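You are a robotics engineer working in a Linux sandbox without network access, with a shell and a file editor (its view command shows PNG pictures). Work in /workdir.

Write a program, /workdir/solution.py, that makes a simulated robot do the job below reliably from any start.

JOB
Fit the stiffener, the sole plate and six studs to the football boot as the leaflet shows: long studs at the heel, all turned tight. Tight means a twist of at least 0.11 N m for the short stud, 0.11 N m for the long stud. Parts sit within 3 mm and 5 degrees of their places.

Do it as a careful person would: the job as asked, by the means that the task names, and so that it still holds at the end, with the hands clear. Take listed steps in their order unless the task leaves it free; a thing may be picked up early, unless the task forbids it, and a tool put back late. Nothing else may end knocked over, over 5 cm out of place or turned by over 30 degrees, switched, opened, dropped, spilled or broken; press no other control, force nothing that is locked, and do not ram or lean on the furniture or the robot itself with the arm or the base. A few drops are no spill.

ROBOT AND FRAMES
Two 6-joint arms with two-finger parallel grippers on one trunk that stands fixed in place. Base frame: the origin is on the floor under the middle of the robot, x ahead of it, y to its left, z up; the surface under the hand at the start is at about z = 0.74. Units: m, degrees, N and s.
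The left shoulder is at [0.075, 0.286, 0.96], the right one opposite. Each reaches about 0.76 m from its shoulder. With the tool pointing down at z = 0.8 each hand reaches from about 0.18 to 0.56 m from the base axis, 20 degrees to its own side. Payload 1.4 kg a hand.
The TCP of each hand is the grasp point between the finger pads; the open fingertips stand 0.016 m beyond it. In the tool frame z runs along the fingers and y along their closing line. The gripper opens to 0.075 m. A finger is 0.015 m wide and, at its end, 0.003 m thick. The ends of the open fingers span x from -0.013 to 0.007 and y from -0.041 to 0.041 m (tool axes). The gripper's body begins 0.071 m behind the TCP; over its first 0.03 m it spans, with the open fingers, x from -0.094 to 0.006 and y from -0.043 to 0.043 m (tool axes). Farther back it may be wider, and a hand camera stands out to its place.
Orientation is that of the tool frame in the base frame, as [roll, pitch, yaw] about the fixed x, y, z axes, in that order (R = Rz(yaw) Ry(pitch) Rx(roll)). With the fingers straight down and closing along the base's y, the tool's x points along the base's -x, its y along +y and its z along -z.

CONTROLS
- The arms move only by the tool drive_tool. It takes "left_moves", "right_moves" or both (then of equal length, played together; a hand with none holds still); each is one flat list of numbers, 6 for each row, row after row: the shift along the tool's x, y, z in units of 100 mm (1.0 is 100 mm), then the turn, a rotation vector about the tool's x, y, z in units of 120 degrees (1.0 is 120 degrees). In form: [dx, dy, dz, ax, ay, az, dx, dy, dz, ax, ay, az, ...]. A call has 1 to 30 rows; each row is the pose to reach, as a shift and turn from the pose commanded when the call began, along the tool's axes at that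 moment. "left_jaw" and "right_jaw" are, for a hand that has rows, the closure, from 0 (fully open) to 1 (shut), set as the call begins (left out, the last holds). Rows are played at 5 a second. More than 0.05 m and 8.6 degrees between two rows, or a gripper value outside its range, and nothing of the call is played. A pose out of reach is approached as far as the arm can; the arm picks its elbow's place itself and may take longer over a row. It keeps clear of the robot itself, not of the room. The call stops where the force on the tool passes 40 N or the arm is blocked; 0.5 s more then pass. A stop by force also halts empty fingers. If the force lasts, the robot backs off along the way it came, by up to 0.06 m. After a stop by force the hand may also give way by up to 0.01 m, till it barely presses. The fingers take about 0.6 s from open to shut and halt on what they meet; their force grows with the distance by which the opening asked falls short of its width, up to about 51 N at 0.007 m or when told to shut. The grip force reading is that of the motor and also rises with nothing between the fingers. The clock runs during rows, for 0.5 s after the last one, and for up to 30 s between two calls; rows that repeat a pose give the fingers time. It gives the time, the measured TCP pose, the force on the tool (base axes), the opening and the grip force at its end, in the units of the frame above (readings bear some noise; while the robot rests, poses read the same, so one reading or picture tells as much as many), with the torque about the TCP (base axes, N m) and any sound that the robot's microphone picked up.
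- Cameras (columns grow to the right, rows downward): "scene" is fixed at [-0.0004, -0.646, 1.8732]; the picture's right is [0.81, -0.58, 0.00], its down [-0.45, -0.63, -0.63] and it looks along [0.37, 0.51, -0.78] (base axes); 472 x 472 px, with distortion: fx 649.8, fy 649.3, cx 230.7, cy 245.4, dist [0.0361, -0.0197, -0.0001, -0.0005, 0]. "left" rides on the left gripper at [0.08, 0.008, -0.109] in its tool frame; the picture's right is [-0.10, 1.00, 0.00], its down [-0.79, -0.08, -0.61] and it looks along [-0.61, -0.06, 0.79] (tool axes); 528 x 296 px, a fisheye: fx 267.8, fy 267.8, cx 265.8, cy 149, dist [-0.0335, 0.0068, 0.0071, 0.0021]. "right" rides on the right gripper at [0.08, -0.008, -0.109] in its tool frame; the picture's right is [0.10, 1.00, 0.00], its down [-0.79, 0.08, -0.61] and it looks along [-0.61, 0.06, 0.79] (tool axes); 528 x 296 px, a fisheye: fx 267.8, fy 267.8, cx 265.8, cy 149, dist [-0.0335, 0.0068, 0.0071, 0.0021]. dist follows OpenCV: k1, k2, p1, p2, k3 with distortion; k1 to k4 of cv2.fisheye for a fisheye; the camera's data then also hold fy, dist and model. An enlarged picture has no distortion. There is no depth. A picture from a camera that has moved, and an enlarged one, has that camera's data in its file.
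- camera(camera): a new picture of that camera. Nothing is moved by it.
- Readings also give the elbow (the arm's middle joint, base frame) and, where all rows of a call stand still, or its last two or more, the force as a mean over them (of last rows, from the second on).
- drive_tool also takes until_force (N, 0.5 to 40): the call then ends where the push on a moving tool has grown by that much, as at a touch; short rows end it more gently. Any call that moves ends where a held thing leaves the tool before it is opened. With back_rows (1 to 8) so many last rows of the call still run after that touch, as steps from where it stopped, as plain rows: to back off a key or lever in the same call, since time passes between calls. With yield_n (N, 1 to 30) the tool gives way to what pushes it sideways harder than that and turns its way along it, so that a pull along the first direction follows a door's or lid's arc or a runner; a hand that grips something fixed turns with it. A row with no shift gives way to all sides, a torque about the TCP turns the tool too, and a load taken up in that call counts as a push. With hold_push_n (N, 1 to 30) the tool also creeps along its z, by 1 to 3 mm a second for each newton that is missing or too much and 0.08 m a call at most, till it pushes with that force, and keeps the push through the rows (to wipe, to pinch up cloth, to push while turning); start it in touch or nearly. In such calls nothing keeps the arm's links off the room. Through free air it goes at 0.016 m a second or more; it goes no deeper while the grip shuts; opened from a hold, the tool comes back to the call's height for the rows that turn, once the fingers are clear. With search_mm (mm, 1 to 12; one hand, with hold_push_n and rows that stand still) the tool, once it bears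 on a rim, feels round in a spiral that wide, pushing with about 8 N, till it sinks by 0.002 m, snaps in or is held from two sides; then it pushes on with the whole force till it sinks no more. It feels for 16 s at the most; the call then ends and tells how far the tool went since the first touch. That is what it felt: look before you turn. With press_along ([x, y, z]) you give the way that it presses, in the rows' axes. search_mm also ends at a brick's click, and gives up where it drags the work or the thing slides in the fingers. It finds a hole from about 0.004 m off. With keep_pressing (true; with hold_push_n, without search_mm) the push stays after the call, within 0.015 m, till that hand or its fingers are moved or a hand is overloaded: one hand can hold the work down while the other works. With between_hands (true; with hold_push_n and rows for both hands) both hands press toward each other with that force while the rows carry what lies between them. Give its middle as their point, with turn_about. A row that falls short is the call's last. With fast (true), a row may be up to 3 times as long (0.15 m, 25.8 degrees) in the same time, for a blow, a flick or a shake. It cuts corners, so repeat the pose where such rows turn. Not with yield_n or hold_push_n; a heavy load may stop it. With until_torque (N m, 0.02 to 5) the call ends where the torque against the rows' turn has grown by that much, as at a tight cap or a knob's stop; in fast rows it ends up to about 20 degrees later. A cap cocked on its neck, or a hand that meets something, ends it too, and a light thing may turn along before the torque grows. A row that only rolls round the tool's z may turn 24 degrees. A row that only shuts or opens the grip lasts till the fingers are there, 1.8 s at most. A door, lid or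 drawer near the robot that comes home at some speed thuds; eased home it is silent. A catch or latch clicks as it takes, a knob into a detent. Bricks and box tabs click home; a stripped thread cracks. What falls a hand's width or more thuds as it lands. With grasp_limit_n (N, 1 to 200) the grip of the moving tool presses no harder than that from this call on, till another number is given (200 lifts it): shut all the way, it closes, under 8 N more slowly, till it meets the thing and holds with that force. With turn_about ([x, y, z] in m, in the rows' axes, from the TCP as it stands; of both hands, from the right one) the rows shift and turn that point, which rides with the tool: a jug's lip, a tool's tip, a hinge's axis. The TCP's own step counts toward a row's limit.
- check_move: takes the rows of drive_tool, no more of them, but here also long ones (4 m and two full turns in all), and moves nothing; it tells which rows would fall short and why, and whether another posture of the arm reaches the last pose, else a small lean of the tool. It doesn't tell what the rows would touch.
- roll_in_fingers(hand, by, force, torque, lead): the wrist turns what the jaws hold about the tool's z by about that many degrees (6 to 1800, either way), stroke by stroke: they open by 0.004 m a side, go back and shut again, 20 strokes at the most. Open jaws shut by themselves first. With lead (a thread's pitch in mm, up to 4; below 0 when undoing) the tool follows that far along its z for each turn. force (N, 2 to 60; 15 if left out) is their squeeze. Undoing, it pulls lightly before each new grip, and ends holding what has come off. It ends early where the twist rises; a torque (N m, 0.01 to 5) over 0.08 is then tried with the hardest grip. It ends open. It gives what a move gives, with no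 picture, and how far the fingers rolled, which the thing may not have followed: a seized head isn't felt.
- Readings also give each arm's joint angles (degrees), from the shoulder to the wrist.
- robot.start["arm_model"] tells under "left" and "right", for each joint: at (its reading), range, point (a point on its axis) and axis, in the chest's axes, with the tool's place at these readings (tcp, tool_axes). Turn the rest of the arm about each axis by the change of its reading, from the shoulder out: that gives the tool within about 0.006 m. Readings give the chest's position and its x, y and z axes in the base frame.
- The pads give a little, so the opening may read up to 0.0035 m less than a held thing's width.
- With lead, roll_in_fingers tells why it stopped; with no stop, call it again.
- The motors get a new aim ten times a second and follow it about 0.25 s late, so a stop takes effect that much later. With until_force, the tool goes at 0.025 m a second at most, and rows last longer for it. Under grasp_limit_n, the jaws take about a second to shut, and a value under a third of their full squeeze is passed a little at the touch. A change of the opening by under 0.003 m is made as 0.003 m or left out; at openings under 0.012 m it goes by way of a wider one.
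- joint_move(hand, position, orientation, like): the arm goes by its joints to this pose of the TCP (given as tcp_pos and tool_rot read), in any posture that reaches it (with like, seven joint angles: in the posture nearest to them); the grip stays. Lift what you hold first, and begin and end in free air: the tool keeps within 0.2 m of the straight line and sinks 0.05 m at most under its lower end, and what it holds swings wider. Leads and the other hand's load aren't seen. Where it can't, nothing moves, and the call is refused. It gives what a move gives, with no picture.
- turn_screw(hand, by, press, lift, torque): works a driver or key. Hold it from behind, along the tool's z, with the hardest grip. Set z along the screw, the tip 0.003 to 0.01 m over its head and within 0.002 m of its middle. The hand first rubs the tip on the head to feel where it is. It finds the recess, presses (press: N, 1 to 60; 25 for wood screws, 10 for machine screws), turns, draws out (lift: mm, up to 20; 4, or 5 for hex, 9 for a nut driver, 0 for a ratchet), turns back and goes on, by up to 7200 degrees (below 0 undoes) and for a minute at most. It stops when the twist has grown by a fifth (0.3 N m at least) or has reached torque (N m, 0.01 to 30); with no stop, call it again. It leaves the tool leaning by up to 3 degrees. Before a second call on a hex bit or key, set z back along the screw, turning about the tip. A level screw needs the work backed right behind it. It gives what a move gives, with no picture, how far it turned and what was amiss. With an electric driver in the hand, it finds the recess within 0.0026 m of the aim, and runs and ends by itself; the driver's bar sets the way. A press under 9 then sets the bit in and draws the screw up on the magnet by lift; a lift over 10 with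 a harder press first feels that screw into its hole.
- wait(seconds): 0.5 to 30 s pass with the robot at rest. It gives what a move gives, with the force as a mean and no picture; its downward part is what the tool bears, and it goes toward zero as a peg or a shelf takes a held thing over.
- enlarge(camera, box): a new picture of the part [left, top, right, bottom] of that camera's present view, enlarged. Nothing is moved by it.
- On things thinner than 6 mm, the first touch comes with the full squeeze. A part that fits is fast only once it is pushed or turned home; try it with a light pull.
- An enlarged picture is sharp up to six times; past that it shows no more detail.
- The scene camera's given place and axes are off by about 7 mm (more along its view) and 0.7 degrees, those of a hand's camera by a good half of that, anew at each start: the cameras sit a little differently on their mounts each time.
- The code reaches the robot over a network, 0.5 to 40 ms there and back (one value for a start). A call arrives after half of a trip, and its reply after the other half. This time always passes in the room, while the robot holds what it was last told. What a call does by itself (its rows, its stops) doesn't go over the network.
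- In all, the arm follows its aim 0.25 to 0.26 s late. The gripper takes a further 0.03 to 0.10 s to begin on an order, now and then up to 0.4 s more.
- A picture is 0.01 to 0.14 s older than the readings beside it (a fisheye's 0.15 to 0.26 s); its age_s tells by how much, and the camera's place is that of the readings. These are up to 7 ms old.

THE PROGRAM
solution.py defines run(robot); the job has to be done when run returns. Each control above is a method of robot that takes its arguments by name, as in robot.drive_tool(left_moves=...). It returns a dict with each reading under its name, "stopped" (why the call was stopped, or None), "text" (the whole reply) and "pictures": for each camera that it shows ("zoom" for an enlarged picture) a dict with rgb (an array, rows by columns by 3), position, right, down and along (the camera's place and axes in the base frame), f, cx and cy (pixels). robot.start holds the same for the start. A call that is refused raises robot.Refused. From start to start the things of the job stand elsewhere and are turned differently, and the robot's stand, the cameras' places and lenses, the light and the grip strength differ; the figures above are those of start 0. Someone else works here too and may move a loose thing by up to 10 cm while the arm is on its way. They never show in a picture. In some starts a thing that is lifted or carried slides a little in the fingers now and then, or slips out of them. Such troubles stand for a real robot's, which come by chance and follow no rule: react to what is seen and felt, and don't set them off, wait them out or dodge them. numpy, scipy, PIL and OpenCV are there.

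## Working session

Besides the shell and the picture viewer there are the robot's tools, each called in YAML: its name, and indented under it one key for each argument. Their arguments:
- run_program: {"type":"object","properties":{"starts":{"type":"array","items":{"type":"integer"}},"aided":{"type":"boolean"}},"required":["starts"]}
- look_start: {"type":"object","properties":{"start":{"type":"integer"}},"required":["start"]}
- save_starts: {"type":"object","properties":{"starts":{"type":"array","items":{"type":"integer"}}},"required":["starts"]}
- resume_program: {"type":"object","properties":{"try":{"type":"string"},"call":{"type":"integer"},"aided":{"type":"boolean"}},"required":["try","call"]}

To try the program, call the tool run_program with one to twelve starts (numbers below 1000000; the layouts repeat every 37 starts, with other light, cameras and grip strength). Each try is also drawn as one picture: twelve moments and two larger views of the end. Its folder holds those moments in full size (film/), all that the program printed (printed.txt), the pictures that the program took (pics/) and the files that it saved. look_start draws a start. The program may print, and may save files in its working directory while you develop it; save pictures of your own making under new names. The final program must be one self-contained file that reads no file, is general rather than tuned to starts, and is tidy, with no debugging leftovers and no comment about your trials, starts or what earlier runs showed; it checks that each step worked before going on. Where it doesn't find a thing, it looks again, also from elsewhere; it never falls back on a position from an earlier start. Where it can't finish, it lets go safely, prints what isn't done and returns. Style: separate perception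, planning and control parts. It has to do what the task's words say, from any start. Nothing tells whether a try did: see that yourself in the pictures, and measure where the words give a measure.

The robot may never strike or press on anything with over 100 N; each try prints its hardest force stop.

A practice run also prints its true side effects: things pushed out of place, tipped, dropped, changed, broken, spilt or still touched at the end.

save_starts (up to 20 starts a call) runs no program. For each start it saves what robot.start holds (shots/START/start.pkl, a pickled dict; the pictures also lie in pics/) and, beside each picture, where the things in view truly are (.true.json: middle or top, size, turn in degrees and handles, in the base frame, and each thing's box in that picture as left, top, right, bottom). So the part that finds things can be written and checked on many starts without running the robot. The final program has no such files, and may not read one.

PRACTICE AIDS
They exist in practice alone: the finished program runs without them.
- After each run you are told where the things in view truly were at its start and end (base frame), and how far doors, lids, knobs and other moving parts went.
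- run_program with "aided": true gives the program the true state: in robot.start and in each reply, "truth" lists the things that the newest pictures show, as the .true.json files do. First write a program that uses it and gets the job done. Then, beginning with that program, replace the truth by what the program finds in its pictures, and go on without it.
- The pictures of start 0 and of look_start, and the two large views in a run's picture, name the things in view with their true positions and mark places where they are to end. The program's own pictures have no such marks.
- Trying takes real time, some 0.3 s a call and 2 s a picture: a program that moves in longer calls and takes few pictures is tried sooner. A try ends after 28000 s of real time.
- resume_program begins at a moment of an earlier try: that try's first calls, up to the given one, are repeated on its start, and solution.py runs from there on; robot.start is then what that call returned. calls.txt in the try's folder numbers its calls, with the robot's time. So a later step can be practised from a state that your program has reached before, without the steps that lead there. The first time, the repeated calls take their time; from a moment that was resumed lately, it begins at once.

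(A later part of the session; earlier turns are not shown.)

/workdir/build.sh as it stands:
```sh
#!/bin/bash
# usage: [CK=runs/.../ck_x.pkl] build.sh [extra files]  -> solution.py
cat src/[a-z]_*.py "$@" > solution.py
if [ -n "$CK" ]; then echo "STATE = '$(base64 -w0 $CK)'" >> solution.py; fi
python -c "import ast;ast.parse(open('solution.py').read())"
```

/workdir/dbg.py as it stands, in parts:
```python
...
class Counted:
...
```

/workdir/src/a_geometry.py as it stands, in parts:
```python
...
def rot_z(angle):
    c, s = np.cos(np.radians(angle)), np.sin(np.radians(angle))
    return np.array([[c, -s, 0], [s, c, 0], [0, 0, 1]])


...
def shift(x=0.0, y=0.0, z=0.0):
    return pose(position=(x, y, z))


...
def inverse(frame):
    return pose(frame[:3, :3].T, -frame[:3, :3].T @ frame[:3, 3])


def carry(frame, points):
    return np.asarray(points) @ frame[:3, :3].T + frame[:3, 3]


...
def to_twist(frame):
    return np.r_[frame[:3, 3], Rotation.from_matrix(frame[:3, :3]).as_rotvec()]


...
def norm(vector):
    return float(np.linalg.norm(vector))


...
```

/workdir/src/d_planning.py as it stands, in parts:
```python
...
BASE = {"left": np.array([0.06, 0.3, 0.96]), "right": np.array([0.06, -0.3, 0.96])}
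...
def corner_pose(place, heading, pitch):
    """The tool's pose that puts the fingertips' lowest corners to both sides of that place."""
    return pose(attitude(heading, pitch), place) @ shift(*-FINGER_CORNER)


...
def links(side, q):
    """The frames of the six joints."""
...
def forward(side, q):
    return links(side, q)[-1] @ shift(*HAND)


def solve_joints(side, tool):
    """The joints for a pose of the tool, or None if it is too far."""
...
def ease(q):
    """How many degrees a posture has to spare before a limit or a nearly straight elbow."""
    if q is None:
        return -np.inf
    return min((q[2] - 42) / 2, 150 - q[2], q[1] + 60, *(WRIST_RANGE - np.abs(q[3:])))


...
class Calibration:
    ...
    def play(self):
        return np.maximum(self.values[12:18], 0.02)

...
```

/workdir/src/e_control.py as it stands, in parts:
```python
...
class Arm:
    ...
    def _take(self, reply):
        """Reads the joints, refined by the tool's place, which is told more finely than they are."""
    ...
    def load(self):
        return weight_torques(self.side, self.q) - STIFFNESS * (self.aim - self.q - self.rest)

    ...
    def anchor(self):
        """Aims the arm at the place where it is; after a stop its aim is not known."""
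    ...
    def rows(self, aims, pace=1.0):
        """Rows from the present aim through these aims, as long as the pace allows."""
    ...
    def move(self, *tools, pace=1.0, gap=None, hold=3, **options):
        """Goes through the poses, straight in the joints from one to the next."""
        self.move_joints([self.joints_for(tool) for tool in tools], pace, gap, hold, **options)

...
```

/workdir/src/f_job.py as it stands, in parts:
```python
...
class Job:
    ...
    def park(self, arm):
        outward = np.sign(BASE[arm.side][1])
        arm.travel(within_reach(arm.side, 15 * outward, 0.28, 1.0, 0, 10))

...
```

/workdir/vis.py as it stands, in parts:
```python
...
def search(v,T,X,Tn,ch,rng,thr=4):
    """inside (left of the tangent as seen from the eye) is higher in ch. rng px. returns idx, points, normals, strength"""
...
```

```bash
cd /workdir && grep -n -i "stopped" runs/031_start8/printed.txt | cut -c1-220; grep -n -i "stopped" runs/031_start0/printed.txt | cut -c1-220; sed -n 768,800p runs/031_start8/calls.txt | cut -c1-250
```

```text
180:  559  295 the right arm was stopped (stopped in row 16 (right hand): the torque grew by the amount asked; the commanded pose is now the measured one)
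284:  908  405 the right arm was stopped (stopped in row 16 (right hand): the torque grew by the amount asked; the commanded pose is now the measured one)
402: 1280  532 the right arm was stopped (stopped in row 17 (right hand): the torque grew by the amount asked; the commanded pose is now the measured one)
515: 1637  652 the right arm was stopped (stopped in row 18 (right hand): the torque grew by the amount asked; the commanded pose is now the measured one)
622: 1978  770 the left arm was stopped (stopped in row 17 (left hand): the torque grew by the amount asked; the commanded pose is now the measured one)
678:Trouble: the right arm was stopped (out of reach).
686:    raise Stopped("the %s arm was stopped (%s)" % (self.side, cause))
799: 2504  996 the left arm was stopped (stopped in row 16 (left hand): the torque grew by the amount asked; the commanded pose is now the measured one)
73:Trouble: the left arm was stopped (stopped in row 6 (left hand): the held thing left the tool; the commanded pose is now the measured one).
81:    raise Stopped("the %s arm was stopped (%s)" % (self.side, cause))
199:  574  324 the right arm was stopped (stopped in row 14 (right hand): the torque grew by the amount asked; the commanded pose is now the measured one)
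300:  919  434 the right arm was stopped (stopped in row 16 (right hand): the torque grew by the amount asked; the commanded pose is now the measured one)
415: 1255  552 the right arm was stopped (stopped in row 15 (right hand): the torque grew by the amount asked; the commanded pose is now the measured one)
519: 1598  663 the right arm was stopped (stopped in row 16 (right hand): the torque grew by the amount asked; the commanded pose is now the measured one)
626: 1953  782 the left arm was stopped (stopped in row 17 (left hand): the torque grew by the amount asked; the commanded pose is now the measured one)
856: 2611 1088 the left arm was stopped (stopped in row 16 (left hand): the torque grew by the amount asked; the commanded pose is now the measured one)
768 1971.1 s drive_tool
769 1977.0 s drive_tool
770 1977.8 s joint_move
771 1979.5 s drive_tool
772 1980.7 s drive_tool
773 1981.8 s drive_tool
774 1983.0 s drive_tool
775 1986.3 s drive_tool
776 1988.3 s drive_tool
777 1989.5 s drive_tool
778 1990.6 s drive_tool
779 1991.8 s drive_tool
780 1993.1 s drive_tool
781 1994.7 s drive_tool
782 1994.7 s enlarge
783 1998.4 s drive_tool
784 1999.6 s drive_tool
785 2003.3 s drive_tool
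786 2003.4 s enlarge
787 2003.5 s enlarge
788 2006.1 s drive_tool
789 2006.1 s enlarge
790 2009.2 s drive_tool
791 2010.5 s drive_tool
792 2013.0 s drive_tool
793 2015.4 s drive_tool
794 2016.8 s drive_tool
795 2018.3 s drive_tool
796 2018.3 s enlarge
797 2019.8 s drive_tool
798 2021.1 s drive_tool
799 2023.7 s drive_tool
800 2025.8 s drive_tool
```

```bash
cd /workdir && cat > exp_g.py <<'EOF'

def run(robot):
    robot = Counted(robot)
    job = Job(robot); L, R = job.left, job.right
    def mean(tag):
        r = robot.wait(seconds=2)
        print('%-22s' % tag, 'R F', r['right_force'], 'M', r['right_moment'], r['right_tcp_pos'], '| L F', r['left_force'], 'M', r['left_moment'], r['left_tcp_pos'])
    job.park(L); job.park(R); mean('parked'); print(R.aim - R.q, L.aim - L.q); mean('again')
    L.anchor(); mean('left anchored')
    R.move(shift(0.05, 0.02, -0.03) @ R.tool); mean('right moved'); print(R.aim - R.q)
    aims = L.rows([L.q + [0, 0, 0, 0, 0, 40]])
    back = inverse(forward('left', L.aim))
    tw = np.array([to_twist(back @ forward('left', q)) for q in aims])
    r = robot.drive_tool(left_moves=np.c_[tw[:, :3] * 10, np.degrees(tw[:, 3:]) / 120].ravel().tolist(), until_torque=0.02)
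    print(r['text']); mean('left stopped'); L._take(robot.wait(seconds=.5))
    L.anchor(); mean('left anchored')
    R.play([R.aim] * 3); mean('right held'); print(R.aim - R.q)
    R.anchor(); mean('right anchored')
    L.move(shift(0.05, 0.02, -0.03) @ L.tool); mean('left moved'); print(L.aim - L.q)
    R.anchor(); mean('right anchored')
    L.play([L.aim] * 3); mean('left held'); print(L.aim - L.q)
EOF
./build.sh dbg.py exp_g.py
```

```text
(no output)
```

run_program:
  starts: [0]

```text
start 0: the program ran to its end; ended at 45 s after 23 calls; force stops 0; side effects: none; picture: runs/032_start0/film.png
truly, at the start (base frame, m): stiffener middle [0.663, 0.283, 0.746], turned -58.0 degrees; sole plate middle [0.46, 0.34, 0.746], turned -82.0 degrees; short stud middle [0.369, -0.21, 0.763], turned -78.0 degrees; short stud middle [0.39, -0.308, 0.763], turned -78.0 degrees; short stud middle [0.418, -0.2, 0.763], turned -78.0 degrees; short stud middle [0.428, -0.248, 0.763], turned -78.0 degrees; long stud middle [0.379, -0.259, 0.765], turned -78.0 degrees; long stud middle [0.439, -0.297, 0.765], turned -78.0 degrees; stud block middle [0.404, -0.254, 0.749], turned -78.0 degrees
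truly, at the end (base frame, m): stiffener middle [0.663, 0.283, 0.746], turned -58.0 degrees; sole plate middle [0.46, 0.34, 0.746], turned -82.0 degrees; short stud middle [0.369, -0.21, 0.763], turned -78.0 degrees; short stud middle [0.39, -0.308, 0.763], turned -78.0 degrees; short stud middle [0.418, -0.2, 0.763], turned -78.0 degrees; short stud middle [0.428, -0.248, 0.763], turned -78.0 degrees; long stud middle [0.379, -0.259, 0.765], turned -78.0 degrees; long stud middle [0.439, -0.297, 0.765], turned -78.0 degrees; stud block middle [0.404, -0.254, 0.749], turned -78.0 degrees
R F [3.9, -0.2, 2.4] M [-0.05, 0.08, -0.04] [0.3343, -0.3744, 1.0225] | L F [3.8, 0.5, 2.3] M [0.05, 0.06, 0.09] [0.3355, 0.3758, 1.0226]
left anchored          R F [4.7, -0.7, 2.9] M [-0.04, 0.07, -0.03] [0.3343, -0.3744, 1.0225] | L F [-0.2, 0.1, -0.5] M [0.01, -0.01, 0.01] [0.3355, 0.376, 1.0225]
right moved            R F [-3.8, 0.0, -1.4] M [0.07, 0.08, 0.05] [0.3867, -0.3546, 0.9906] | L F [-0.5, 0.5, 0.0] M [-0.01, -0.01, 0.01] [0.3355, 0.376, 1.0225]
[ 0.35  0.49 -1.19 -0.57 -0.68  0.73]
t: 20.2
left_tcp_pos: [0.3375, 0.4046, 1.0244]
left_tool_rot: [173.1, 8.9, 156.5]
left_force: [0.3, 0.5, 0.4]
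left_moment: [0.02, -0.01, 0.02]
left_finger_gap: 0.0751
left_grip_force: 0.0
left_joint angles: [-15.5, 3.0, 0.0, 90.9, 74.8, 89.8, -38.4]
left_elbow: [0.0921, 0.309, 1.2239]
right_tcp_pos: [0.3868, -0.3546, 0.9906]
right_tool_rot: [-179.6, 11.3, 165.0]
right_force: [-3.6, -0.2, -2.7]
right_moment: [0.06, 0.05, 0.07]
right_finger_gap: 0.0751
right_grip_force: 0.0
right_joint angles: [-9.5, 12.2, 0.0, 87.7, 68.9, 91.5, 5.4]
right_elbow: [0.135, -0.3121, 1.2178]
left joints allow a turn about the tool's z of: [80.0, -170.0]
chest position: [0.0001, -0.0001, 0.9602]
chest axes: [[1.0, 0.0, 0.0], [0.0, 1.0, 0.0], [0.0, 0.0, 1.0]]
left stopped           R F [-3.4, 0.0, -2.1] M [0.09, 0.03, 0.05] [0.3868, -0.3546, 0.9906] | L F [0.5, 0.1, -0.2] M [0.01, -0.01, 0.09] [0.3376, 0.4056, 1.0246]
left anchored          R F [-3.8, -0.2, -2.8] M [0.06, 0.05, 0.06] [0.3868, -0.3546, 0.9906] | L F [0.1, 0.4, 0.4] M [0.02, -0.02, 0.03] [0.3376, 0.4056, 1.0246]
right held             R F [-3.5, 0.2, -1.2] M [0.07, 0.04, 0.04] [0.3868, -0.3546, 0.9906] | L F [-0.2, 0.9, -0.5] M [0.0, -0.02, -0.01] [0.3376, 0.4056, 1.0246]
[ 0.31  0.48 -1.19 -0.55 -0.6   0.72]
right anchored         R F [0.5, 0.0, -0.1] M [-0.01, -0.04, -0.01] [0.3865, -0.3547, 0.9906] | L F [0.9, 0.3, -0.8] M [0.03, -0.01, 0.03] [0.3376, 0.4056, 1.0246]
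left moved             R F [0.1, -1.1, 0.4] M [-0.01, -0.01, -0.02] [0.3865, -0.3547, 0.9906] | L F [-5.9, -1.4, -2.9] M [0.03, 0.05, 0.07] [0.3897, 0.4249, 0.9927]
[ 0.5   0.63 -1.34 -0.54 -0.68  0.78]
right anchored         R F [-0.4, -0.7, 0.0] M [0.02, 0.03, 0.01] [0.3865, -0.3547, 0.9906] | L F [-5.2, -2.2, -2.9] M [0.0, 0.05, 0.06] [0.3897, 0.4249, 0.9927]
left held              R F [-0.2, -1.1, 0.0] M [0.0, 0.01, 0.05] [0.3865, -0.3547, 0.9906] | L F [-5.1, -1.9, -2.5] M [0.02, 0.08, 0.04] [0.3897, 0.4249, 0.9927]
[ 0.5   0.63 -1.34 -0.54 -0.68  0.78]
```

```bash
cd /workdir && cat > exp_g.py <<'EOF'

def run(robot):
    robot = Counted(robot)
    job = Job(robot); L, R = job.left, job.right
    def mean(tag):
        r = robot.wait(seconds=2)
        print('%-22s' % tag, 'R F', r['right_force'], 'M', r['right_moment'], r['right_tcp_pos'], '| L F', r['left_force'], 'M', r['left_moment'], r['left_tcp_pos'])
    job.park(L); job.park(R); mean('parked')
    for k, (d, opt) in enumerate((([0, 5, -8, 0, 0, 0], dict(until_force=0.5)), ([0, 0, 0, -30, 30, 0], dict(until_torque=0.02)), ([0, 0, 0, 20, -30, -40], dict(until_torque=0.02, fast=True)), ([0, 30, 0, 0, 0, 0], dict()))):
        R.move(shift(0.05 * (-1) ** k, 0.02, -0.03 * (-1) ** k) @ R.tool); mean('right moved')
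        if not opt:
            rows = [[0, 0, 0.3 * i, 0, 0, 0] for i in range(1, 12)]
            r = robot.drive_tool(left_moves=sum(rows, []), until_force=8)
        else:
            aims = L.rows([L.q + d])
            back = inverse(forward('left', L.aim))
            tw = np.array([to_twist(back @ forward('left', q)) for q in aims])
            r = robot.drive_tool(left_moves=np.c_[tw[:, :3] * 10, np.degrees(tw[:, 3:]) / 120].ravel().tolist(), **opt)
        print(r['stopped']); mean('left stopped'); L._take(robot.wait(seconds=.5))
        L.anchor(); mean('left anchored'); R._take(robot.wait(seconds=.5)); R.anchor()
EOF
./build.sh dbg.py exp_g.py
```

```text
(no output)
```

run_program:
  starts: [0]

```text
start 0: the program ran to its end; ended at 77 s after 39 calls; force stops 0; side effects: boot plate is still touched; picture: runs/033_start0/film.png
truly, at the start (base frame, m): stiffener middle [0.663, 0.283, 0.746], turned -58.0 degrees; sole plate middle [0.46, 0.34, 0.746], turned -82.0 degrees; short stud middle [0.369, -0.21, 0.763], turned -78.0 degrees; short stud middle [0.39, -0.308, 0.763], turned -78.0 degrees; short stud middle [0.418, -0.2, 0.763], turned -78.0 degrees; short stud middle [0.428, -0.248, 0.763], turned -78.0 degrees; long stud middle [0.379, -0.259, 0.765], turned -78.0 degrees; long stud middle [0.439, -0.297, 0.765], turned -78.0 degrees; stud block middle [0.404, -0.254, 0.749], turned -78.0 degrees
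truly, at the end (base frame, m): stiffener middle [0.663, 0.283, 0.746], turned -58.0 degrees; sole plate middle [0.462, 0.341, 0.746], turned -84.0 degrees; short stud middle [0.369, -0.21, 0.763], turned -78.0 degrees; short stud middle [0.39, -0.308, 0.763], turned -78.0 degrees; short stud middle [0.418, -0.2, 0.763], turned -78.0 degrees; short stud middle [0.428, -0.248, 0.763], turned -78.0 degrees; long stud middle [0.379, -0.259, 0.765], turned -78.0 degrees; long stud middle [0.439, -0.297, 0.765], turned -78.0 degrees; stud block middle [0.404, -0.254, 0.749], turned -78.0 degrees
parked                 R F [3.1, 0.1, 0.5] M [-0.06, 0.01, -0.03] [0.3348, -0.3751, 1.0218] | L F [4.0, 1.2, 2.8] M [0.04, 0.08, 0.09] [0.3363, 0.376, 1.0231]
right moved            R F [-5.8, 0.1, -3.7] M [0.06, 0.04, 0.07] [0.3859, -0.3557, 0.991] | L F [4.1, 0.4, 2.9] M [0.05, 0.11, 0.04] [0.3363, 0.376, 1.0231]
stopped in row 1 (left hand): the force on the tool changed by as much as was asked; the commanded pose now lies on the row's line, as far along as the tool got
left stopped           R F [-1.2, -0.8, 0.3] M [-0.02, -0.02, 0.0] [0.3856, -0.356, 0.991] | L F [3.5, 1.8, 2.9] M [0.04, 0.03, 0.05] [0.3367, 0.3757, 1.0219]
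left anchored          R F [-0.2, 1.0, -0.2] M [0.01, 0.0, 0.02] [0.3856, -0.356, 0.991] | L F [0.2, -0.2, 0.3] M [-0.01, 0.01, 0.01] [0.3367, 0.3759, 1.0219]
right moved            R F [3.5, -2.1, 1.8] M [0.05, -0.08, 0.05] [0.3323, -0.3358, 1.0276] | L F [0.4, 0.0, 0.0] M [0.03, -0.01, 0.05] [0.3367, 0.3759, 1.0219]
None
left stopped           R F [3.0, -1.6, 1.8] M [0.01, -0.08, 0.1] [0.3322, -0.3358, 1.0276] | L F [-1.2, -0.6, -0.7] M [-0.03, 0.14, -0.06] [0.4151, 0.4828, 1.0712]
left anchored          R F [1.4, -0.4, 2.7] M [0.05, -0.1, 0.08] [0.3322, -0.3358, 1.0276] | L F [-0.5, 0.6, -0.3] M [-0.04, 0.03, 0.0] [0.415, 0.4827, 1.0711]
right moved            R F [-4.9, 0.1, -2.0] M [0.04, 0.03, 0.02] [0.3852, -0.3161, 0.9965] | L F [0.1, 0.3, -0.6] M [0.0, -0.01, -0.03] [0.415, 0.4827, 1.0711]
None
left stopped           R F [-5.1, 0.6, -2.4] M [0.08, 0.08, 0.04] [0.3852, -0.3161, 0.9965] | L F [-2.1, -0.7, -1.5] M [0.09, -0.06, -0.02] [0.3921, 0.3629, 1.0298]
left anchored          R F [-4.6, -0.4, -2.2] M [0.04, 0.05, 0.0] [0.3853, -0.3161, 0.9965] | L F [0.4, -0.3, -0.1] M [0.01, 0.0, 0.02] [0.3921, 0.3632, 1.0298]
right moved            R F [2.8, -2.1, 2.6] M [0.1, -0.07, 0.05] [0.3326, -0.2963, 1.0309] | L F [0.3, 0.1, -0.1] M [-0.01, 0.02, 0.01] [0.3921, 0.3632, 1.0298]
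stopped in row 10 (left hand): the force on the tool changed by as much as was asked; the commanded pose now lies on the row's line, as far along as the tool got
left stopped           R F [-0.9, 0.2, -0.2] M [0.0, -0.02, -0.02] [0.3327, -0.2965, 1.0309] | L F [4.1, 1.9, 0.2] M [0.03, 0.05, -0.02] [0.4874, 0.3912, 0.7686]
left anchored          R F [-0.8, -0.6, -0.1] M [0.0, -0.02, 0.01] [0.3327, -0.2965, 1.0309] | L F [-0.3, -0.7, -0.6] M [0.03, -0.01, -0.01] [0.4875, 0.3912, 0.7686]
```

```bash
cd /workdir && cat > t5.py <<'EOF'
from lib import *
S=pickle.load(open(sorted(glob.glob('shots/*/start.pkl'))[0],'rb'))
for side in('left','right'):
    print(side,[ (j['range']) for j in S['arm_model'][side]['joints']] if 'joints' in S['arm_model'][side] else S['arm_model'][side])
for z in (0.745,0.76,0.80,0.87,0.933):
  print('z',z)
  for pitch in (10,20,25,30,35,40,45,50):
    row=[]
    for d in np.arange(.18,.66,.03):
        q=solve_joints('right',corner_pose([.06+d,-.3,z],0,pitch)); row.append(ease(q))
    print(pitch,' '.join('%4.0f'%max(r,-99) for r in row))
print(np.arange(.18,.66,.03))
for d in (.2,.24,.28): print(solve_joints('right',corner_pose([.06+d,-.3,.76],0,35)),solve_joints('right',corner_pose([.06+d,-.3,.87],0,35)))
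EOF
python t5.py; head -3 runs/031_start6/printed.txt | cut -c1-200; grep -h "spot sole" runs/031_start[69]/printed.txt; python - <<'EOF'
import pickle
L=pickle.load(open('/workdir/layouts.pkl','rb'))
for s in (6,9): print(s,{k:(v['centre'],v['yaw']) for k,v in L[s].items() if 'stud'!=k[-4:]})
EOF
```

```text
left {'at': [42.4, 13.84, 0.0, 79.51, 86.42, 90.47, 41.71], 'range': [[-148.0, 173.0], [-88.0, 118.0], [0.0, 0.0], [2.0, 175.0], [-88.0, 88.0], [2.0, 178.0], [-118.0, 118.0]], 'point': [[0.06, 0.3, -0.0409], [0.0748, 0.2865, 0.0], [0.0748, 0.2865, 0.0], [0.1214, 0.2439, 0.2563], [0.3046, 0.0766, 0.3019], [0.334, 0.0498, 0.2281], [0.3051, 0.0766, 0.1926]], 'axis': [[0.0, 0.0, -1.0], [0.6743, 0.7384, 0.0], [0.0, 0.0, 0.0], [0.6743, 0.7384, 0.0], [0.6743, 0.7384, 0.0], [0.7384, -0.6743, 0.004], [-0.0086, -0.0034, 1.0]], 'slides': [False, False, False, False, False, False, False], 'tcp': [0.2622, 0.0775, 0.0612], 'tool_axes': [[-0.9999, 0.0121, -0.0085], [0.0121, 0.9999, 0.0035], [0.0086, 0.0034, -1.0]]}
right {'at': [25.89, 7.1, 0.0, 87.86, 85.08, 90.32, 25.29], 'range': [[-148.0, 173.0], [-88.0, 118.0], [0.0, 0.0], [2.0, 175.0], [-88.0, 88.0], [2.0, 178.0], [-118.0, 118.0]], 'point': [[0.06, -0.3, -0.0409], [0.078, -0.2912, 0.0], [0.078, -0.2912, 0.0], [0.1073, -0.277, 0.262], [0.3316, -0.1682, 0.3005], [0.3671, -0.151, 0.2265], [0.3316, -0.1684, 0.1912]], 'axis': [[0.0, 0.0, 1.0], [-0.4366, 0.8996, 0.0], [0.0, 0.0, 0.0], [-0.4366, 0.8996, 0.0], [-0.4366, 0.8996, 0.0], [-0.8996, -0.4366, 0.0008], [0.0017, -0.0054, -1.0]], 'slides': [False, False, False, False, False, False, False], 'tcp': [0.2878, -0.1696, 0.0602], 'tool_axes': [[-0.9999, -0.0105, -0.0016], [-0.0105, 0.9999, -0.0054], [0.0017, -0.0054, -1.0]]}
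z 0.745
10   -5    2    9   16   24   32   34   29   24   18   11    2  -99  -99  -99  -99  -99
20  -15   -9   -2    5   12   20   28   36   31   27   21   15    7   -6  -99  -99  -99
25  -21  -14   -7   -0    7   14   22   30   35   30   25   20   13    5  -99  -99  -99
30  -26  -19  -13   -6    1    8   16   24   32   34   29   24   18   11    2  -99  -99
35  -31  -24  -18  -11   -4    3   10   18   26   34   32   28   22   16    9   -2  -99
40  -36  -30  -23  -16   -9   -2    5   13   20   28   36   31   26   21   14    6   -8
45  -42  -34  -27  -21  -14   -7    0    8   15   23   31   34   29   24   19   12    3
50  -99  -38  -31  -25  -18  -11   -4    3   11   18   26   35   32   28   22   16    9
z 0.76
10   -4    3   10   17   25   33   33   29   23   18   11    1  -99  -99  -99  -99  -99
20  -14   -8   -1    6   13   21   29   36   31   26   21   15    7   -7  -99  -99  -99
25  -19  -13   -6    0    7   15   22   30   35   30   25   19   13    4  -99  -99  -99
30  -24  -18  -12   -5    2    9   17   24   32   33   29   24   18   11    1  -99  -99
35  -29  -23  -17  -10   -3    4   11   18   26   35   32   28   22   16    9   -2  -99
40  -34  -28  -22  -15   -9   -2    6   13   21   29   35   31   26   21   14    6   -9
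45  -40  -34  -27  -20  -14   -7    1    8   15   23   31   34   29   24   19   12    3
50  -99  -39  -32  -25  -18  -11   -4    3   11   18   26   34   32   28   22   16    9
z 0.8
10    0    6   13   20   28   36   32   27   22   16    9   -2  -99  -99  -99  -99  -99
20   -9   -3    3    9   16   24   31   34   30   25   19   13    5  -99  -99  -99  -99
25  -14   -8   -2    4   11   18   25   33   33   29   24   18   11    2  -99  -99  -99
30  -18  -13   -8   -1    5   12   19   27   35   32   28   23   17    9   -1  -99  -99
35  -23  -18  -13   -7   -0    6   13   21   28   36   31   27   21   15    7   -5  -99
40  -27  -23  -18  -12   -6    1    8   15   22   30   35   30   25   20   13    5  -99
45  -31  -28  -23  -17  -11   -5    2    9   17   24   33   33   29   24   18   11    1
50  -35  -33  -28  -22  -16  -10   -3    4   12   19   27   35   32   27   22   16    8
z 0.87
10   11   16   23   29   35   32   28   23   18   11    2  -99  -99  -99  -99  -99  -99
20    3    8   13   19   25   32   34   30   26   21   15    8   -4  -99  -99  -99  -99
25   -1    3    8   14   20   26   33   34   29   25   20   14    6   -8  -99  -99  -99
30   -4   -1    3    9   14   20   27   34   33   29   24   19   12    4  -99  -99  -99
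35   -8   -5   -1    3    9   15   21   28   35   32   28   23   17   11    2  -99  -99
40  -12  -10   -6   -2    3    9   15   22   29   36   32   27   22   16    9   -1  -99
45  -15  -14  -11   -7   -2    4   10   16   23   30   35   31   26   21   15    7   -5
50  -19  -18  -16  -12   -7   -2    4   10   17   24   32   34   30   25   19   13    5
z 0.933
10   18   20   21   22   21   20   18   15   10    3  -99  -99  -99  -99  -99  -99  -99
20   17   21   25   30   32   32   29   25   20   15    8   -2  -99  -99  -99  -99  -99
25   13   17   21   26   31   35   32   28   24   19   14    6   -5  -99  -99  -99  -99
30   10   13   16   21   26   31   35   32   28   23   18   13    5   -9  -99  -99  -99
35    6    9   12   16   20   26   32   35   31   27   23   18   12    4  -99  -99  -99
40    3    4    7   11   15   20   26   32   35   31   27   22   17   11    2  -99  -99
45   -1    0    3    6   10   14   20   26   32   34   31   26   22   16    9   -0  -99
50   -8   -4   -2    1    4    9   14   19   26   32   34   30   26   21   15    8   -3
[0.18 0.21 0.24 0.27 0.3  0.33 0.36 0.39 0.42 0.45 0.48 0.51 0.54 0.57 0.6  0.63 0.66]
[  0.   -10.37 175.34 -19.97   0.     0.  ] [  0.   -40.99 156.33  29.65   0.     0.  ]
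[  0.     0.15 166.93 -22.07   0.     0.  ] [  0.   -27.93 151.29  21.64   0.     0.  ]
[  0.     7.82 158.04 -20.86   0.     0.  ] [  0.   -16.67 144.85  16.82   0.     0.  ]
    6    4 fingers 1.0
   10    8   o002 l spot boot [530.9  -17.25 877.51] yaw -89.4 tilt 3.3 0.92 332
   12   11   o004 l calibrate [528.34 -14.08 872.86] yaw -89.2 tilt 3.3 0.82 289
  153  146   o071 l spot sole plate [424.35 287.6  742.56] yaw -77.3 tilt 0.3 1.00 311
  167  160   o076 l spot sole plate [414.96 340.88 742.57] yaw -77.4 tilt 0.3 1.00 299
  183  177   o093 l spot sole plate [373.47 229.2  742.1 ] yaw -85.1 tilt 0.2 1.00 315
  199  191   o098 l spot sole plate [302.16 203.67 742.93] yaw -86.2 tilt 0.3 0.99 326
  207  202   o101 l spot sole plate [299.23 201.37 742.75] yaw -86.4 tilt 0.8 1.00 330
  217  213   o104 l spot sole plate [299.2  201.99 742.26] yaw -86.3 tilt 0.8 1.00 330
6 {'stiffener': ([0.574, 0.193, 0.746], -98.0), 'sole plate': ([0.439, 0.285, 0.746], -77.0), 'stud block': ([0.391, -0.228, 0.749], -120.0)}
9 {'stiffener': ([0.622, 0.188, 0.746], -101.0), 'sole plate': ([0.376, 0.23, 0.746], -85.0), 'stud block': ([0.4, -0.182, 0.749], -90.0)}
```

```bash
cd /workdir && cat > exp_g.py <<'EOF'

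def run(robot):
    robot = Counted(robot)
    job = Job(robot); L, R = job.left, job.right
    job.park(L); job.park(R)
    first = True
    for arm in (R, L):
      inward = -np.sign(BASE[arm.side][1])
      for ang in (0, 30, 50):
        for z in (0.75, 0.8, 0.87):
          for pitch, swing in ((35, 0), (45, 0), (40, 60), (40, -60)):
            tools = []
            for d in np.arange(0.36, 0.13, -0.02):
                t = corner_pose([*(BASE[arm.side] + rot_z(ang * inward) @ [d, 0, 0])[:2], z], ang * inward + swing, pitch)
                q = solve_joints(arm.side, t)
                if q is not None and q[2] < 178: tools.append((d, t, q))
            back = inverse(forward(arm.side, arm.aim))
            tw = np.array([to_twist(back @ t) for _, t, _ in tools])
            r = robot.check_move(**{arm.side + '_moves': np.c_[tw[:, :3] * 10, np.degrees(tw[:, 3:]) / 120].ravel().tolist()})
            print(arm.side, ang, z, pitch, swing, 'elbows', [int(q[2]) for _, _, q in tools], 'sh', int(tools[-1][2][1]), '|', r['text'].replace('\n', ' ')[:260])
EOF
./build.sh dbg.py exp_g.py
```

```text
(no output)
```

run_program:
  starts: [0]

```text
start 0: the program ran to its end; ended at 6 s after 74 calls; force stops 0; side effects: none; picture: runs/034_start0/film.png
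truly, at the start (base frame, m): stiffener middle [0.663, 0.283, 0.746], turned -58.0 degrees; sole plate middle [0.46, 0.34, 0.746], turned -82.0 degrees; short stud middle [0.369, -0.21, 0.763], turned -78.0 degrees; short stud middle [0.39, -0.308, 0.763], turned -78.0 degrees; short stud middle [0.418, -0.2, 0.763], turned -78.0 degrees; short stud middle [0.428, -0.248, 0.763], turned -78.0 degrees; long stud middle [0.379, -0.259, 0.765], turned -78.0 degrees; long stud middle [0.439, -0.297, 0.765], turned -78.0 degrees; stud block middle [0.404, -0.254, 0.749], turned -78.0 degrees
truly, at the end (base frame, m): stiffener middle [0.663, 0.283, 0.746], turned -58.0 degrees; sole plate middle [0.46, 0.34, 0.746], turned -82.0 degrees; short stud middle [0.369, -0.21, 0.763], turned -78.0 degrees; short stud middle [0.39, -0.308, 0.763], turned -78.0 degrees; short stud middle [0.418, -0.2, 0.763], turned -78.0 degrees; short stud middle [0.428, -0.248, 0.763], turned -78.0 degrees; long stud middle [0.379, -0.259, 0.765], turned -78.0 degrees; long stud middle [0.439, -0.297, 0.765], turned -78.0 degrees; stud block middle [0.404, -0.254, 0.749], turned -78.0 degrees
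 short: row 1, 2, 3, 4, 5, 6, 7, 8, 9, 10, 11, 12 (row 1: the arm would meet the robot's body; short by 0.095 m and 6.0 degrees; no clear posture reaches the last pose from here)
left 50 0.75 40 -60 elbows [125, 130, 134, 139, 143, 148, 152, 156, 159, 163, 166, 168] sh 0 | left hand would fall short: row 6, 7, 8, 9, 10, 11, 12 (row 6: the arm would meet the robot's body; short by 0.005 m and 0.0 degrees; no clear posture reaches the last pose from here)
left 50 0.8 35 0 elbows [136, 141, 145, 150, 154, 158, 162, 166, 169, 172, 174, 176] sh -62 | left hand would fall short: row 4, 5, 6, 7, 8, 9, 10, 11, 12 (row 4: the arm would meet the robot's body; short by 0.02 m and 0.0 degrees; no clear posture reaches the last pose from here)
left 50 0.8 45 0 elbows [147, 152, 156, 161, 165, 169, 173, 176] sh -29 | left hand would fall short: row 3, 4, 5, 6, 7, 8 (row 3: the arm would meet the robot's body; short by 0.01 m and 0.0 degrees; no clear posture reaches the last pose from here)
left 50 0.8 40 60 elbows [122, 127, 131, 136, 140, 144, 148, 152, 155, 158, 161, 163] sh -18 | left hand would fall short: row 1, 2, 3, 4, 5, 6, 7, 8, 9, 10, 11, 12 (row 1: the arm would meet the robot's body; short by 0.032 m and 2.0 degrees; no clear posture reaches the last pose from here)
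left 50 0.8 40 -60 elbows [122, 127, 131, 136, 140, 144, 148, 152, 155, 158, 161, 163] sh -18 | left hand would fall short: row 8, 9, 10, 11, 12 (row 8: the arm would meet the robot's body; short by 0.02 m and 0.0 degrees; no clear posture reaches the last pose from here)
left 50 0.87 35 0 elbows [128, 133, 137, 141, 144, 148, 151, 154, 156, 158, 159, 160] sh -63 | left hand would fall short: row 9, 10, 11, 12 (row 9: the arm would meet the robot's body; short by 0.022 m and 0.0 degrees; no clear posture reaches the last pose from here; it does with the tool turned by [-16.0, 19.0, -17.0] degrees about the base axes)
left 50 0.87 45 0 elbows [140, 144, 148, 151, 155, 158, 160, 162, 164, 165, 165, 164] sh -82 | left hand would fall short: row 9, 10, 11, 12 (row 9: the arm would meet the robot's body; short by 0.019 m and 0.0 degrees; no clear posture reaches the last pose from here; it does with the tool turned by [-14.0, 16.0, -21.0] degrees about the base axes)
left 50 0.87 40 60 elbows [115, 119, 124, 128, 132, 135, 139, 142, 144, 147, 149, 151] sh -31 | every row is in reach
left 50 0.87 40 -60 elbows [115, 119, 124, 128, 132, 135, 139, 142, 144, 147, 149, 151] sh -31 | every row is in reach
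```

```bash
cd /workdir && sed -E 's/hand would fall short: //; s/; no clear.*//; s/(row [0-9]+), [0-9, ]+/\1../' runs/034_start0/printed.txt | cut -c1-200 | head -40
```

```text
right 0 0.75 35 0 elbows [139, 144, 149, 153, 158, 163, 167, 171, 176] sh -3 | right row 6..(row 6: the arm would meet the robot's body; short by 0.004 m and 0.0 degrees
right 0 0.75 45 0 elbows [149, 154, 159, 163, 168, 172, 177] sh 12 | right row 6..(row 6: the arm would meet the robot's body; short by 0.01 m and 0.0 degrees
right 0 0.75 40 60 elbows [125, 130, 134, 139, 143, 148, 152, 156, 159, 163, 166, 168] sh 0 | right row 10..(row 10: the arm would meet the robot's body; short by 0.004 m and 0.0 degrees
right 0 0.75 40 -60 elbows [125, 130, 134, 139, 143, 148, 152, 156, 159, 163, 166, 168] sh 0 | right row 9..(row 9: the arm would meet the robot's body; short by 0.004 m and 0.0 degrees
right 0 0.8 35 0 elbows [136, 141, 145, 150, 154, 158, 162, 166, 169, 172, 174, 176] sh -62 | right row 7..(row 7: the arm would meet the robot's body; short by 0.023 m and 0.0 degrees
right 0 0.8 45 0 elbows [147, 152, 156, 161, 165, 169, 173, 176] sh -29 | right row 6..(row 6: the arm would meet the robot's body; short by 0.011 m and 0.0 degrees
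right 0 0.8 40 60 elbows [122, 127, 131, 136, 140, 144, 148, 152, 155, 158, 161, 163] sh -18 | right row 11..(row 11: the arm would meet the robot's body; short by 0.023 m and 0.0 degrees
right 0 0.8 40 -60 elbows [122, 127, 131, 136, 140, 144, 148, 152, 155, 158, 161, 163] sh -18 | right row 9..(row 9: the arm would meet the robot's body; short by 0.004 m and 0.0 degrees
right 0 0.87 35 0 elbows [128, 133, 137, 141, 144, 148, 151, 154, 156, 158, 159, 160] sh -63 | right row 8..(row 8: the arm would meet the robot's body; short by 0.004 m and 0.0 degrees
right 0 0.87 45 0 elbows [140, 144, 148, 151, 155, 158, 160, 162, 164, 165, 165, 164] sh -82 | right row 9..(row 9: the arm would meet the robot's body; short by 0.02 m and 0.0 degrees
right 0 0.87 40 60 elbows [115, 119, 124, 128, 132, 135, 139, 142, 144, 147, 149, 151] sh -31 | every row is in reach
right 0 0.87 40 -60 elbows [115, 119, 124, 128, 132, 135, 139, 142, 144, 147, 149, 151] sh -31 | every row is in reach
right 30 0.75 35 0 elbows [139, 144, 149, 153, 158, 163, 167, 171, 176] sh -3 | right row 6..(row 6: the arm would meet the robot's body; short by 0.019 m and 0.0 degrees
right 30 0.75 45 0 elbows [149, 154, 159, 163, 168, 172, 177] sh 12 | right row 5..(row 5: the arm would meet the robot's body; short by 0.006 m and 0.0 degrees
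right 30 0.75 40 60 elbows [125, 130, 134, 139, 143, 148, 152, 156, 159, 163, 166, 168] sh 0 | right row 10..(row 10: the arm would meet the robot's body; short by 0.015 m and 0.0 degrees
right 30 0.75 40 -60 elbows [125, 130, 134, 139, 143, 148, 152, 156, 159, 163, 166, 168] sh 0 | right row 5..(row 5: the arm would meet the robot's body; short by 0.015 m and 0.0 degrees
right 30 0.8 35 0 elbows [136, 141, 145, 150, 154, 158, 162, 166, 169, 172, 174, 176] sh -62 | right row 6..(row 6: the arm would meet the robot's body; short by 0.019 m and 0.0 degrees
right 30 0.8 45 0 elbows [147, 152, 156, 161, 165, 169, 173, 176] sh -29 | right row 5..(row 5: the arm would meet the robot's body; short by 0.007 m and 0.0 degrees
right 30 0.8 40 60 elbows [122, 127, 131, 136, 140, 144, 148, 152, 155, 158, 161, 163] sh -18 | right row 10..(row 10: the arm would meet the robot's body; short by 0.015 m and 0.0 degrees
right 30 0.8 40 -60 elbows [122, 127, 131, 136, 140, 144, 148, 152, 155, 158, 161, 163] sh -18 | right row 5..(row 5: the arm would meet the robot's body; short by 0.014 m and 0.0 degrees
right 30 0.87 35 0 elbows [128, 133, 137, 141, 144, 148, 151, 154, 156, 158, 159, 160] sh -63 | right row 9..(row 9: the arm would meet the robot's body; short by 0.024 m and 0.0 degrees
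right 30 0.87 45 0 elbows [140, 144, 148, 151, 155, 158, 160, 162, 164, 165, 165, 164] sh -82 | right row 9..(row 9: the arm would meet the robot's body; short by 0.021 m and 0.0 degrees
right 30 0.87 40 60 elbows [115, 119, 124, 128, 132, 135, 139, 142, 144, 147, 149, 151] sh -31 | every row is in reach
right 30 0.87 40 -60 elbows [115, 119, 124, 128, 132, 135, 139, 142, 144, 147, 149, 151] sh -31 | every row is in reach
right 50 0.75 35 0 elbows [139, 144, 149, 153, 158, 163, 167, 171, 176] sh -3 | right row 4..(row 4: the arm would meet the robot's body; short by 0.021 m and 0.0 degrees
right 50 0.75 45 0 elbows [149, 154, 159, 163, 168, 172, 177] sh 12 | right row 3..(row 3: the arm would meet the robot's body; short by 0.011 m and 0.0 degrees
right 50 0.75 40 60 elbows [125, 130, 134, 139, 143, 148, 152, 156, 159, 163, 166, 168] sh 0 | right row 6..(row 6: the arm would meet the robot's body; short by 0.005 m and 0.0 degrees
right 50 0.75 40 -60 elbows [125, 130, 134, 139, 143, 148, 152, 156, 159, 163, 166, 168] sh 0 | right row 1..(row 1: the arm would meet the robot's body; short by 0.093 m and 6.0 degrees
right 50 0.8 35 0 elbows [136, 141, 145, 150, 154, 158, 162, 166, 169, 172, 174, 176] sh -62 | right row 4..(row 4: the arm would meet the robot's body; short by 0.02 m and 0.0 degrees
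right 50 0.8 45 0 elbows [147, 152, 156, 161, 165, 169, 173, 176] sh -29 | right row 3..(row 3: the arm would meet the robot's body; short by 0.011 m and 0.0 degrees
right 50 0.8 40 60 elbows [122, 127, 131, 136, 140, 144, 148, 152, 155, 158, 161, 163] sh -18 | right row 8..(row 8: the arm would meet the robot's body; short by 0.021 m and 0.0 degrees
right 50 0.8 40 -60 elbows [122, 127, 131, 136, 140, 144, 148, 152, 155, 158, 161, 163] sh -18 | right row 1..(row 1: the arm would meet the robot's body; short by 0.031 m and 2.0 degrees
right 50 0.87 35 0 elbows [128, 133, 137, 141, 144, 148, 151, 154, 156, 158, 159, 160] sh -63 | right row 8..(row 8: the arm would meet the robot's body; short by 0.004 m and 0.0 degrees
right 50 0.87 45 0 elbows [140, 144, 148, 151, 155, 158, 160, 162, 164, 165, 165, 164] sh -82 | right row 9..(row 9: the arm would meet the robot's body; short by 0.022 m and 0.0 degrees
right 50 0.87 40 60 elbows [115, 119, 124, 128, 132, 135, 139, 142, 144, 147, 149, 151] sh -31 | every row is in reach
right 50 0.87 40 -60 elbows [115, 119, 124, 128, 132, 135, 139, 142, 144, 147, 149, 151] sh -31 | every row is in reach
left 0 0.75 35 0 elbows [139, 144, 149, 153, 158, 163, 167, 171, 176] sh -3 | left row 6..(row 6: the arm would meet the robot's body; short by 0.004 m and 0.0 degrees
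left 0 0.75 45 0 elbows [149, 154, 159, 163, 168, 172, 177] sh 12 | left row 6..(row 6: the arm would meet the robot's body; short by 0.009 m and 0.0 degrees
left 0 0.75 40 60 elbows [125, 130, 134, 139, 143, 148, 152, 156, 159, 163, 166, 168] sh 0 | left row 9..(row 9: the arm would meet the robot's body; short by 0.004 m and 0.0 degrees
left 0 0.75 40 -60 elbows [125, 130, 134, 139, 143, 148, 152, 156, 159, 163, 166, 168] sh 0 | left row 10..(row 10: the arm would meet the robot's body; short by 0.004 m and 0.0 degrees
```

View /workdir/start0/pics/000_scene.png

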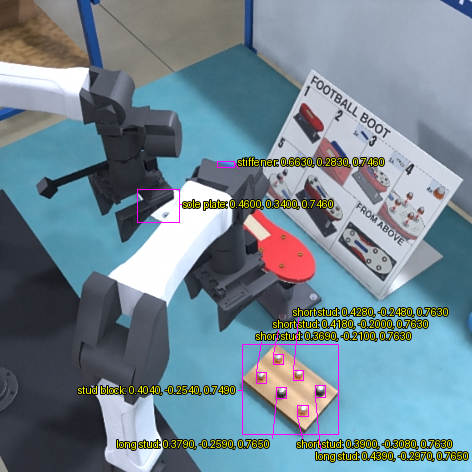

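```bash
cd /workdir && cat > t6.py <<'EOF'
from lib import *
import re
np.set_printoptions(precision=3)
for line in open('runs/034_start0/printed.txt'):
    w=line.split()
    if w[0]!='right': continue
    side,ang,z,pitch,swing=w[0],float(w[1]),float(w[2]),float(w[3]),float(w[4])
    m=re.search(r'\(row (\d+): the arm would meet.*?short by ([0-9.]+) m',line)
    if not m: continue
    k,s=int(m[1]),float(m[2])
    d=0.36-0.02*(k-1)+s
    t=corner_pose([*(BASE[side]+rot_z(ang)@[d,0,0])[:2],z],ang+swing,pitch)
    q=solve_joints(side,t); F=links(side,q)
    print(w[1:5],'d %.3f'%d,'q',q.round(0),'w4',F[3][:3,3],'w5',F[4][:3,3],'body',carry(t,[-.044,0,-.09]),'r4 %.3f r5 %.3f'%(norm((F[3][:3,3]-BASE[side])[:2]),norm((F[4][:3,3]-BASE[side])[:2])))
EOF
python t6.py
```

```text
['0', '0.75', '35', '0'] d 0.264 q [  0.   9. 162. -26.   0.   0.] w4 [ 0.218 -0.3    0.989] w5 [ 0.26  -0.3    0.928] body [ 0.304 -0.3    0.866] r4 0.158 r5 0.200
['0', '0.75', '45', '0'] d 0.270 q [  0.  14. 171. -50.   0.   0.] w4 [ 0.184 -0.3    0.967] w5 [ 0.236 -0.3    0.914] body [ 0.29 -0.3   0.86] r4 0.124 r5 0.176
['0', '0.75', '40', '60'] d 0.184 q [-25.   5. 163.   8.  40. -84.] w4 [ 0.2   -0.366  0.996] w5 [ 0.205 -0.368  0.922] body [ 0.229 -0.326  0.863] r4 0.155 r5 0.160
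['0', '0.75', '40', '-60'] d 0.204 q [ 23.   8. 159.   6. -40.  80.] w4 [ 0.217 -0.235  0.995] w5 [ 0.225 -0.232  0.922] body [ 0.249 -0.274  0.863] r4 0.170 r5 0.178
['0', '0.8', '35', '0'] d 0.263 q [  0.  -8. 158.  -5.   0.   0.] w4 [ 0.217 -0.3    1.039] w5 [ 0.259 -0.3    0.978] body [ 0.303 -0.3    0.916] r4 0.157 r5 0.199
['0', '0.8', '45', '0'] d 0.271 q [  0.  -9. 167. -23.   0.   0.] w4 [ 0.185 -0.3    1.017] w5 [ 0.237 -0.3    0.964] body [ 0.291 -0.3    0.91 ] r4 0.125 r5 0.177
['0', '0.8', '40', '60'] d 0.183 q [-25. -11. 158.  29.  40. -84.] w4 [ 0.199 -0.366  1.046] w5 [ 0.204 -0.368  0.972] body [ 0.228 -0.326  0.913] r4 0.154 r5 0.159
['0', '0.8', '40', '-60'] d 0.204 q [ 23.  -6. 155.  25. -40.  80.] w4 [ 0.217 -0.235  1.045] w5 [ 0.225 -0.232  0.972] body [ 0.249 -0.274  0.913] r4 0.170 r5 0.178
['0', '0.87', '35', '0'] d 0.224 q [  0. -33. 154.  24.   0.   0.] w4 [ 0.178 -0.3    1.109] w5 [ 0.22  -0.3    1.048] body [ 0.264 -0.3    0.986] r4 0.118 r5 0.160
['0', '0.87', '45', '0'] d 0.220 q [  0. -47. 163.  19.   0.   0.] w4 [ 0.134 -0.3    1.087] w5 [ 0.186 -0.3    1.034] body [ 0.24 -0.3   0.98] r4 0.074 r5 0.126
['30', '0.75', '35', '0'] d 0.279 q [ 30.  11. 159. -25.   0.  -0.] w4 [ 0.21  -0.214  0.989] w5 [ 0.247 -0.192  0.928] body [ 0.284 -0.17   0.866] r4 0.173 r5 0.215
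['30', '0.75', '45', '0'] d 0.286 q [ 30.  16. 167. -48.   0.   0.] w4 [ 0.181 -0.23   0.967] w5 [ 0.227 -0.204  0.914] body [ 0.273 -0.177  0.86 ] r4 0.140 r5 0.192
['30', '0.75', '40', '60'] d 0.195 q [  6.   7. 161.   7.  40. -82.] w4 [ 0.222 -0.282  0.995] w5 [ 0.229 -0.281  0.922] body [ 0.229 -0.232  0.863] r4 0.163 r5 0.170
['30', '0.75', '40', '-60'] d 0.295 q [ 45.  21. 141.   6. -38.  71.] w4 [ 0.236 -0.124  0.994] w5 [ 0.247 -0.113  0.922] body [ 0.29  -0.138  0.863] r4 0.249 r5 0.265
['30', '0.8', '35', '0'] d 0.279 q [ 30.  -4. 155.  -6.   0.  -0.] w4 [ 0.21  -0.214  1.039] w5 [ 0.247 -0.192  0.978] body [ 0.284 -0.17   0.916] r4 0.173 r5 0.215
['30', '0.8', '45', '0'] d 0.287 q [ 30.  -5. 164. -24.   0.   0.] w4 [ 0.182 -0.229  1.017] w5 [ 0.228 -0.203  0.964] body [ 0.274 -0.176  0.91 ] r4 0.141 r5 0.193
['30', '0.8', '40', '60'] d 0.195 q [  6.  -8. 156.  27.  40. -82.] w4 [ 0.222 -0.282  1.045] w5 [ 0.229 -0.281  0.972] body [ 0.229 -0.232  0.913] r4 0.163 r5 0.170
['30', '0.8', '40', '-60'] d 0.294 q [ 45.  10. 138.  20. -38.  71.] w4 [ 0.235 -0.125  1.044] w5 [ 0.246 -0.114  0.972] body [ 0.289 -0.138  0.913] r4 0.248 r5 0.264
['30', '0.87', '35', '0'] d 0.224 q [ 30. -33. 154.  24.   0.  -0.] w4 [ 0.162 -0.241  1.109] w5 [ 0.199 -0.22   1.048] body [ 0.237 -0.198  0.986] r4 0.118 r5 0.160
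['30', '0.87', '45', '0'] d 0.221 q [ 30. -46. 163.  18.  -0.   0.] w4 [ 0.125 -0.262  1.087] w5 [ 0.17  -0.236  1.034] body [ 0.217 -0.209  0.98 ] r4 0.075 r5 0.127
['50', '0.75', '35', '0'] d 0.321 q [ 50.  17. 149. -21.  -0.   0.] w4 [ 0.198 -0.135  0.989] w5 [ 0.225 -0.103  0.928] body [ 0.254 -0.069  0.866] r4 0.215 r5 0.257
['50', '0.75', '45', '0'] d 0.331 q [ 50.  20. 157. -42.   0.  -0.] w4 [ 0.179 -0.158  0.967] w5 [ 0.213 -0.118  0.914] body [ 0.247 -0.077  0.86 ] r4 0.185 r5 0.237
['50', '0.75', '40', '60'] d 0.265 q [ 33.  17. 147.   5.  39. -73.] w4 [ 0.246 -0.179  0.994] w5 [ 0.257 -0.171  0.922] body [ 0.241 -0.125  0.863] r4 0.222 r5 0.236
['50', '0.75', '40', '-60'] d 0.453 q [ 59.  44.  99.  21. -37.  64.] w4 [0.263 0.043 0.993] w5 [0.274 0.061 0.922] body [0.322 0.052 0.863] r4 0.398 r5 0.419
['50', '0.8', '35', '0'] d 0.320 q [ 50.   5. 146.  -6.   0.  -0.] w4 [ 0.198 -0.136  1.039] w5 [ 0.225 -0.104  0.978] body [ 0.253 -0.07   0.916] r4 0.214 r5 0.256
['50', '0.8', '45', '0'] d 0.331 q [ 50.   4. 154. -24.   0.  -0.] w4 [ 0.179 -0.158  1.017] w5 [ 0.213 -0.118  0.964] body [ 0.247 -0.077  0.91 ] r4 0.185 r5 0.237
['50', '0.8', '40', '60'] d 0.241 q [ 31.   1. 148.  22.  39. -75.] w4 [ 0.232 -0.196  1.045] w5 [ 0.242 -0.19   0.972] body [ 0.225 -0.143  0.913] r4 0.201 r5 0.213
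['50', '0.8', '40', '-60'] d 0.391 q [ 61.  27. 115.  24. -37.  66.] w4 [ 0.224 -0.004  1.043] w5 [0.234 0.013 0.972] body [0.282 0.005 0.913] r4 0.339 r5 0.358
['50', '0.87', '35', '0'] d 0.224 q [ 50. -33. 154.  24.   0.  -0.] w4 [ 0.136 -0.21   1.109] w5 [ 0.163 -0.177  1.048] body [ 0.191 -0.144  0.986] r4 0.118 r5 0.160
['50', '0.87', '45', '0'] d 0.222 q [ 50. -46. 163.  18.   0.  -0.] w4 [ 0.109 -0.242  1.087] w5 [ 0.143 -0.202  1.034] body [ 0.177 -0.16   0.98 ] r4 0.076 r5 0.128
```

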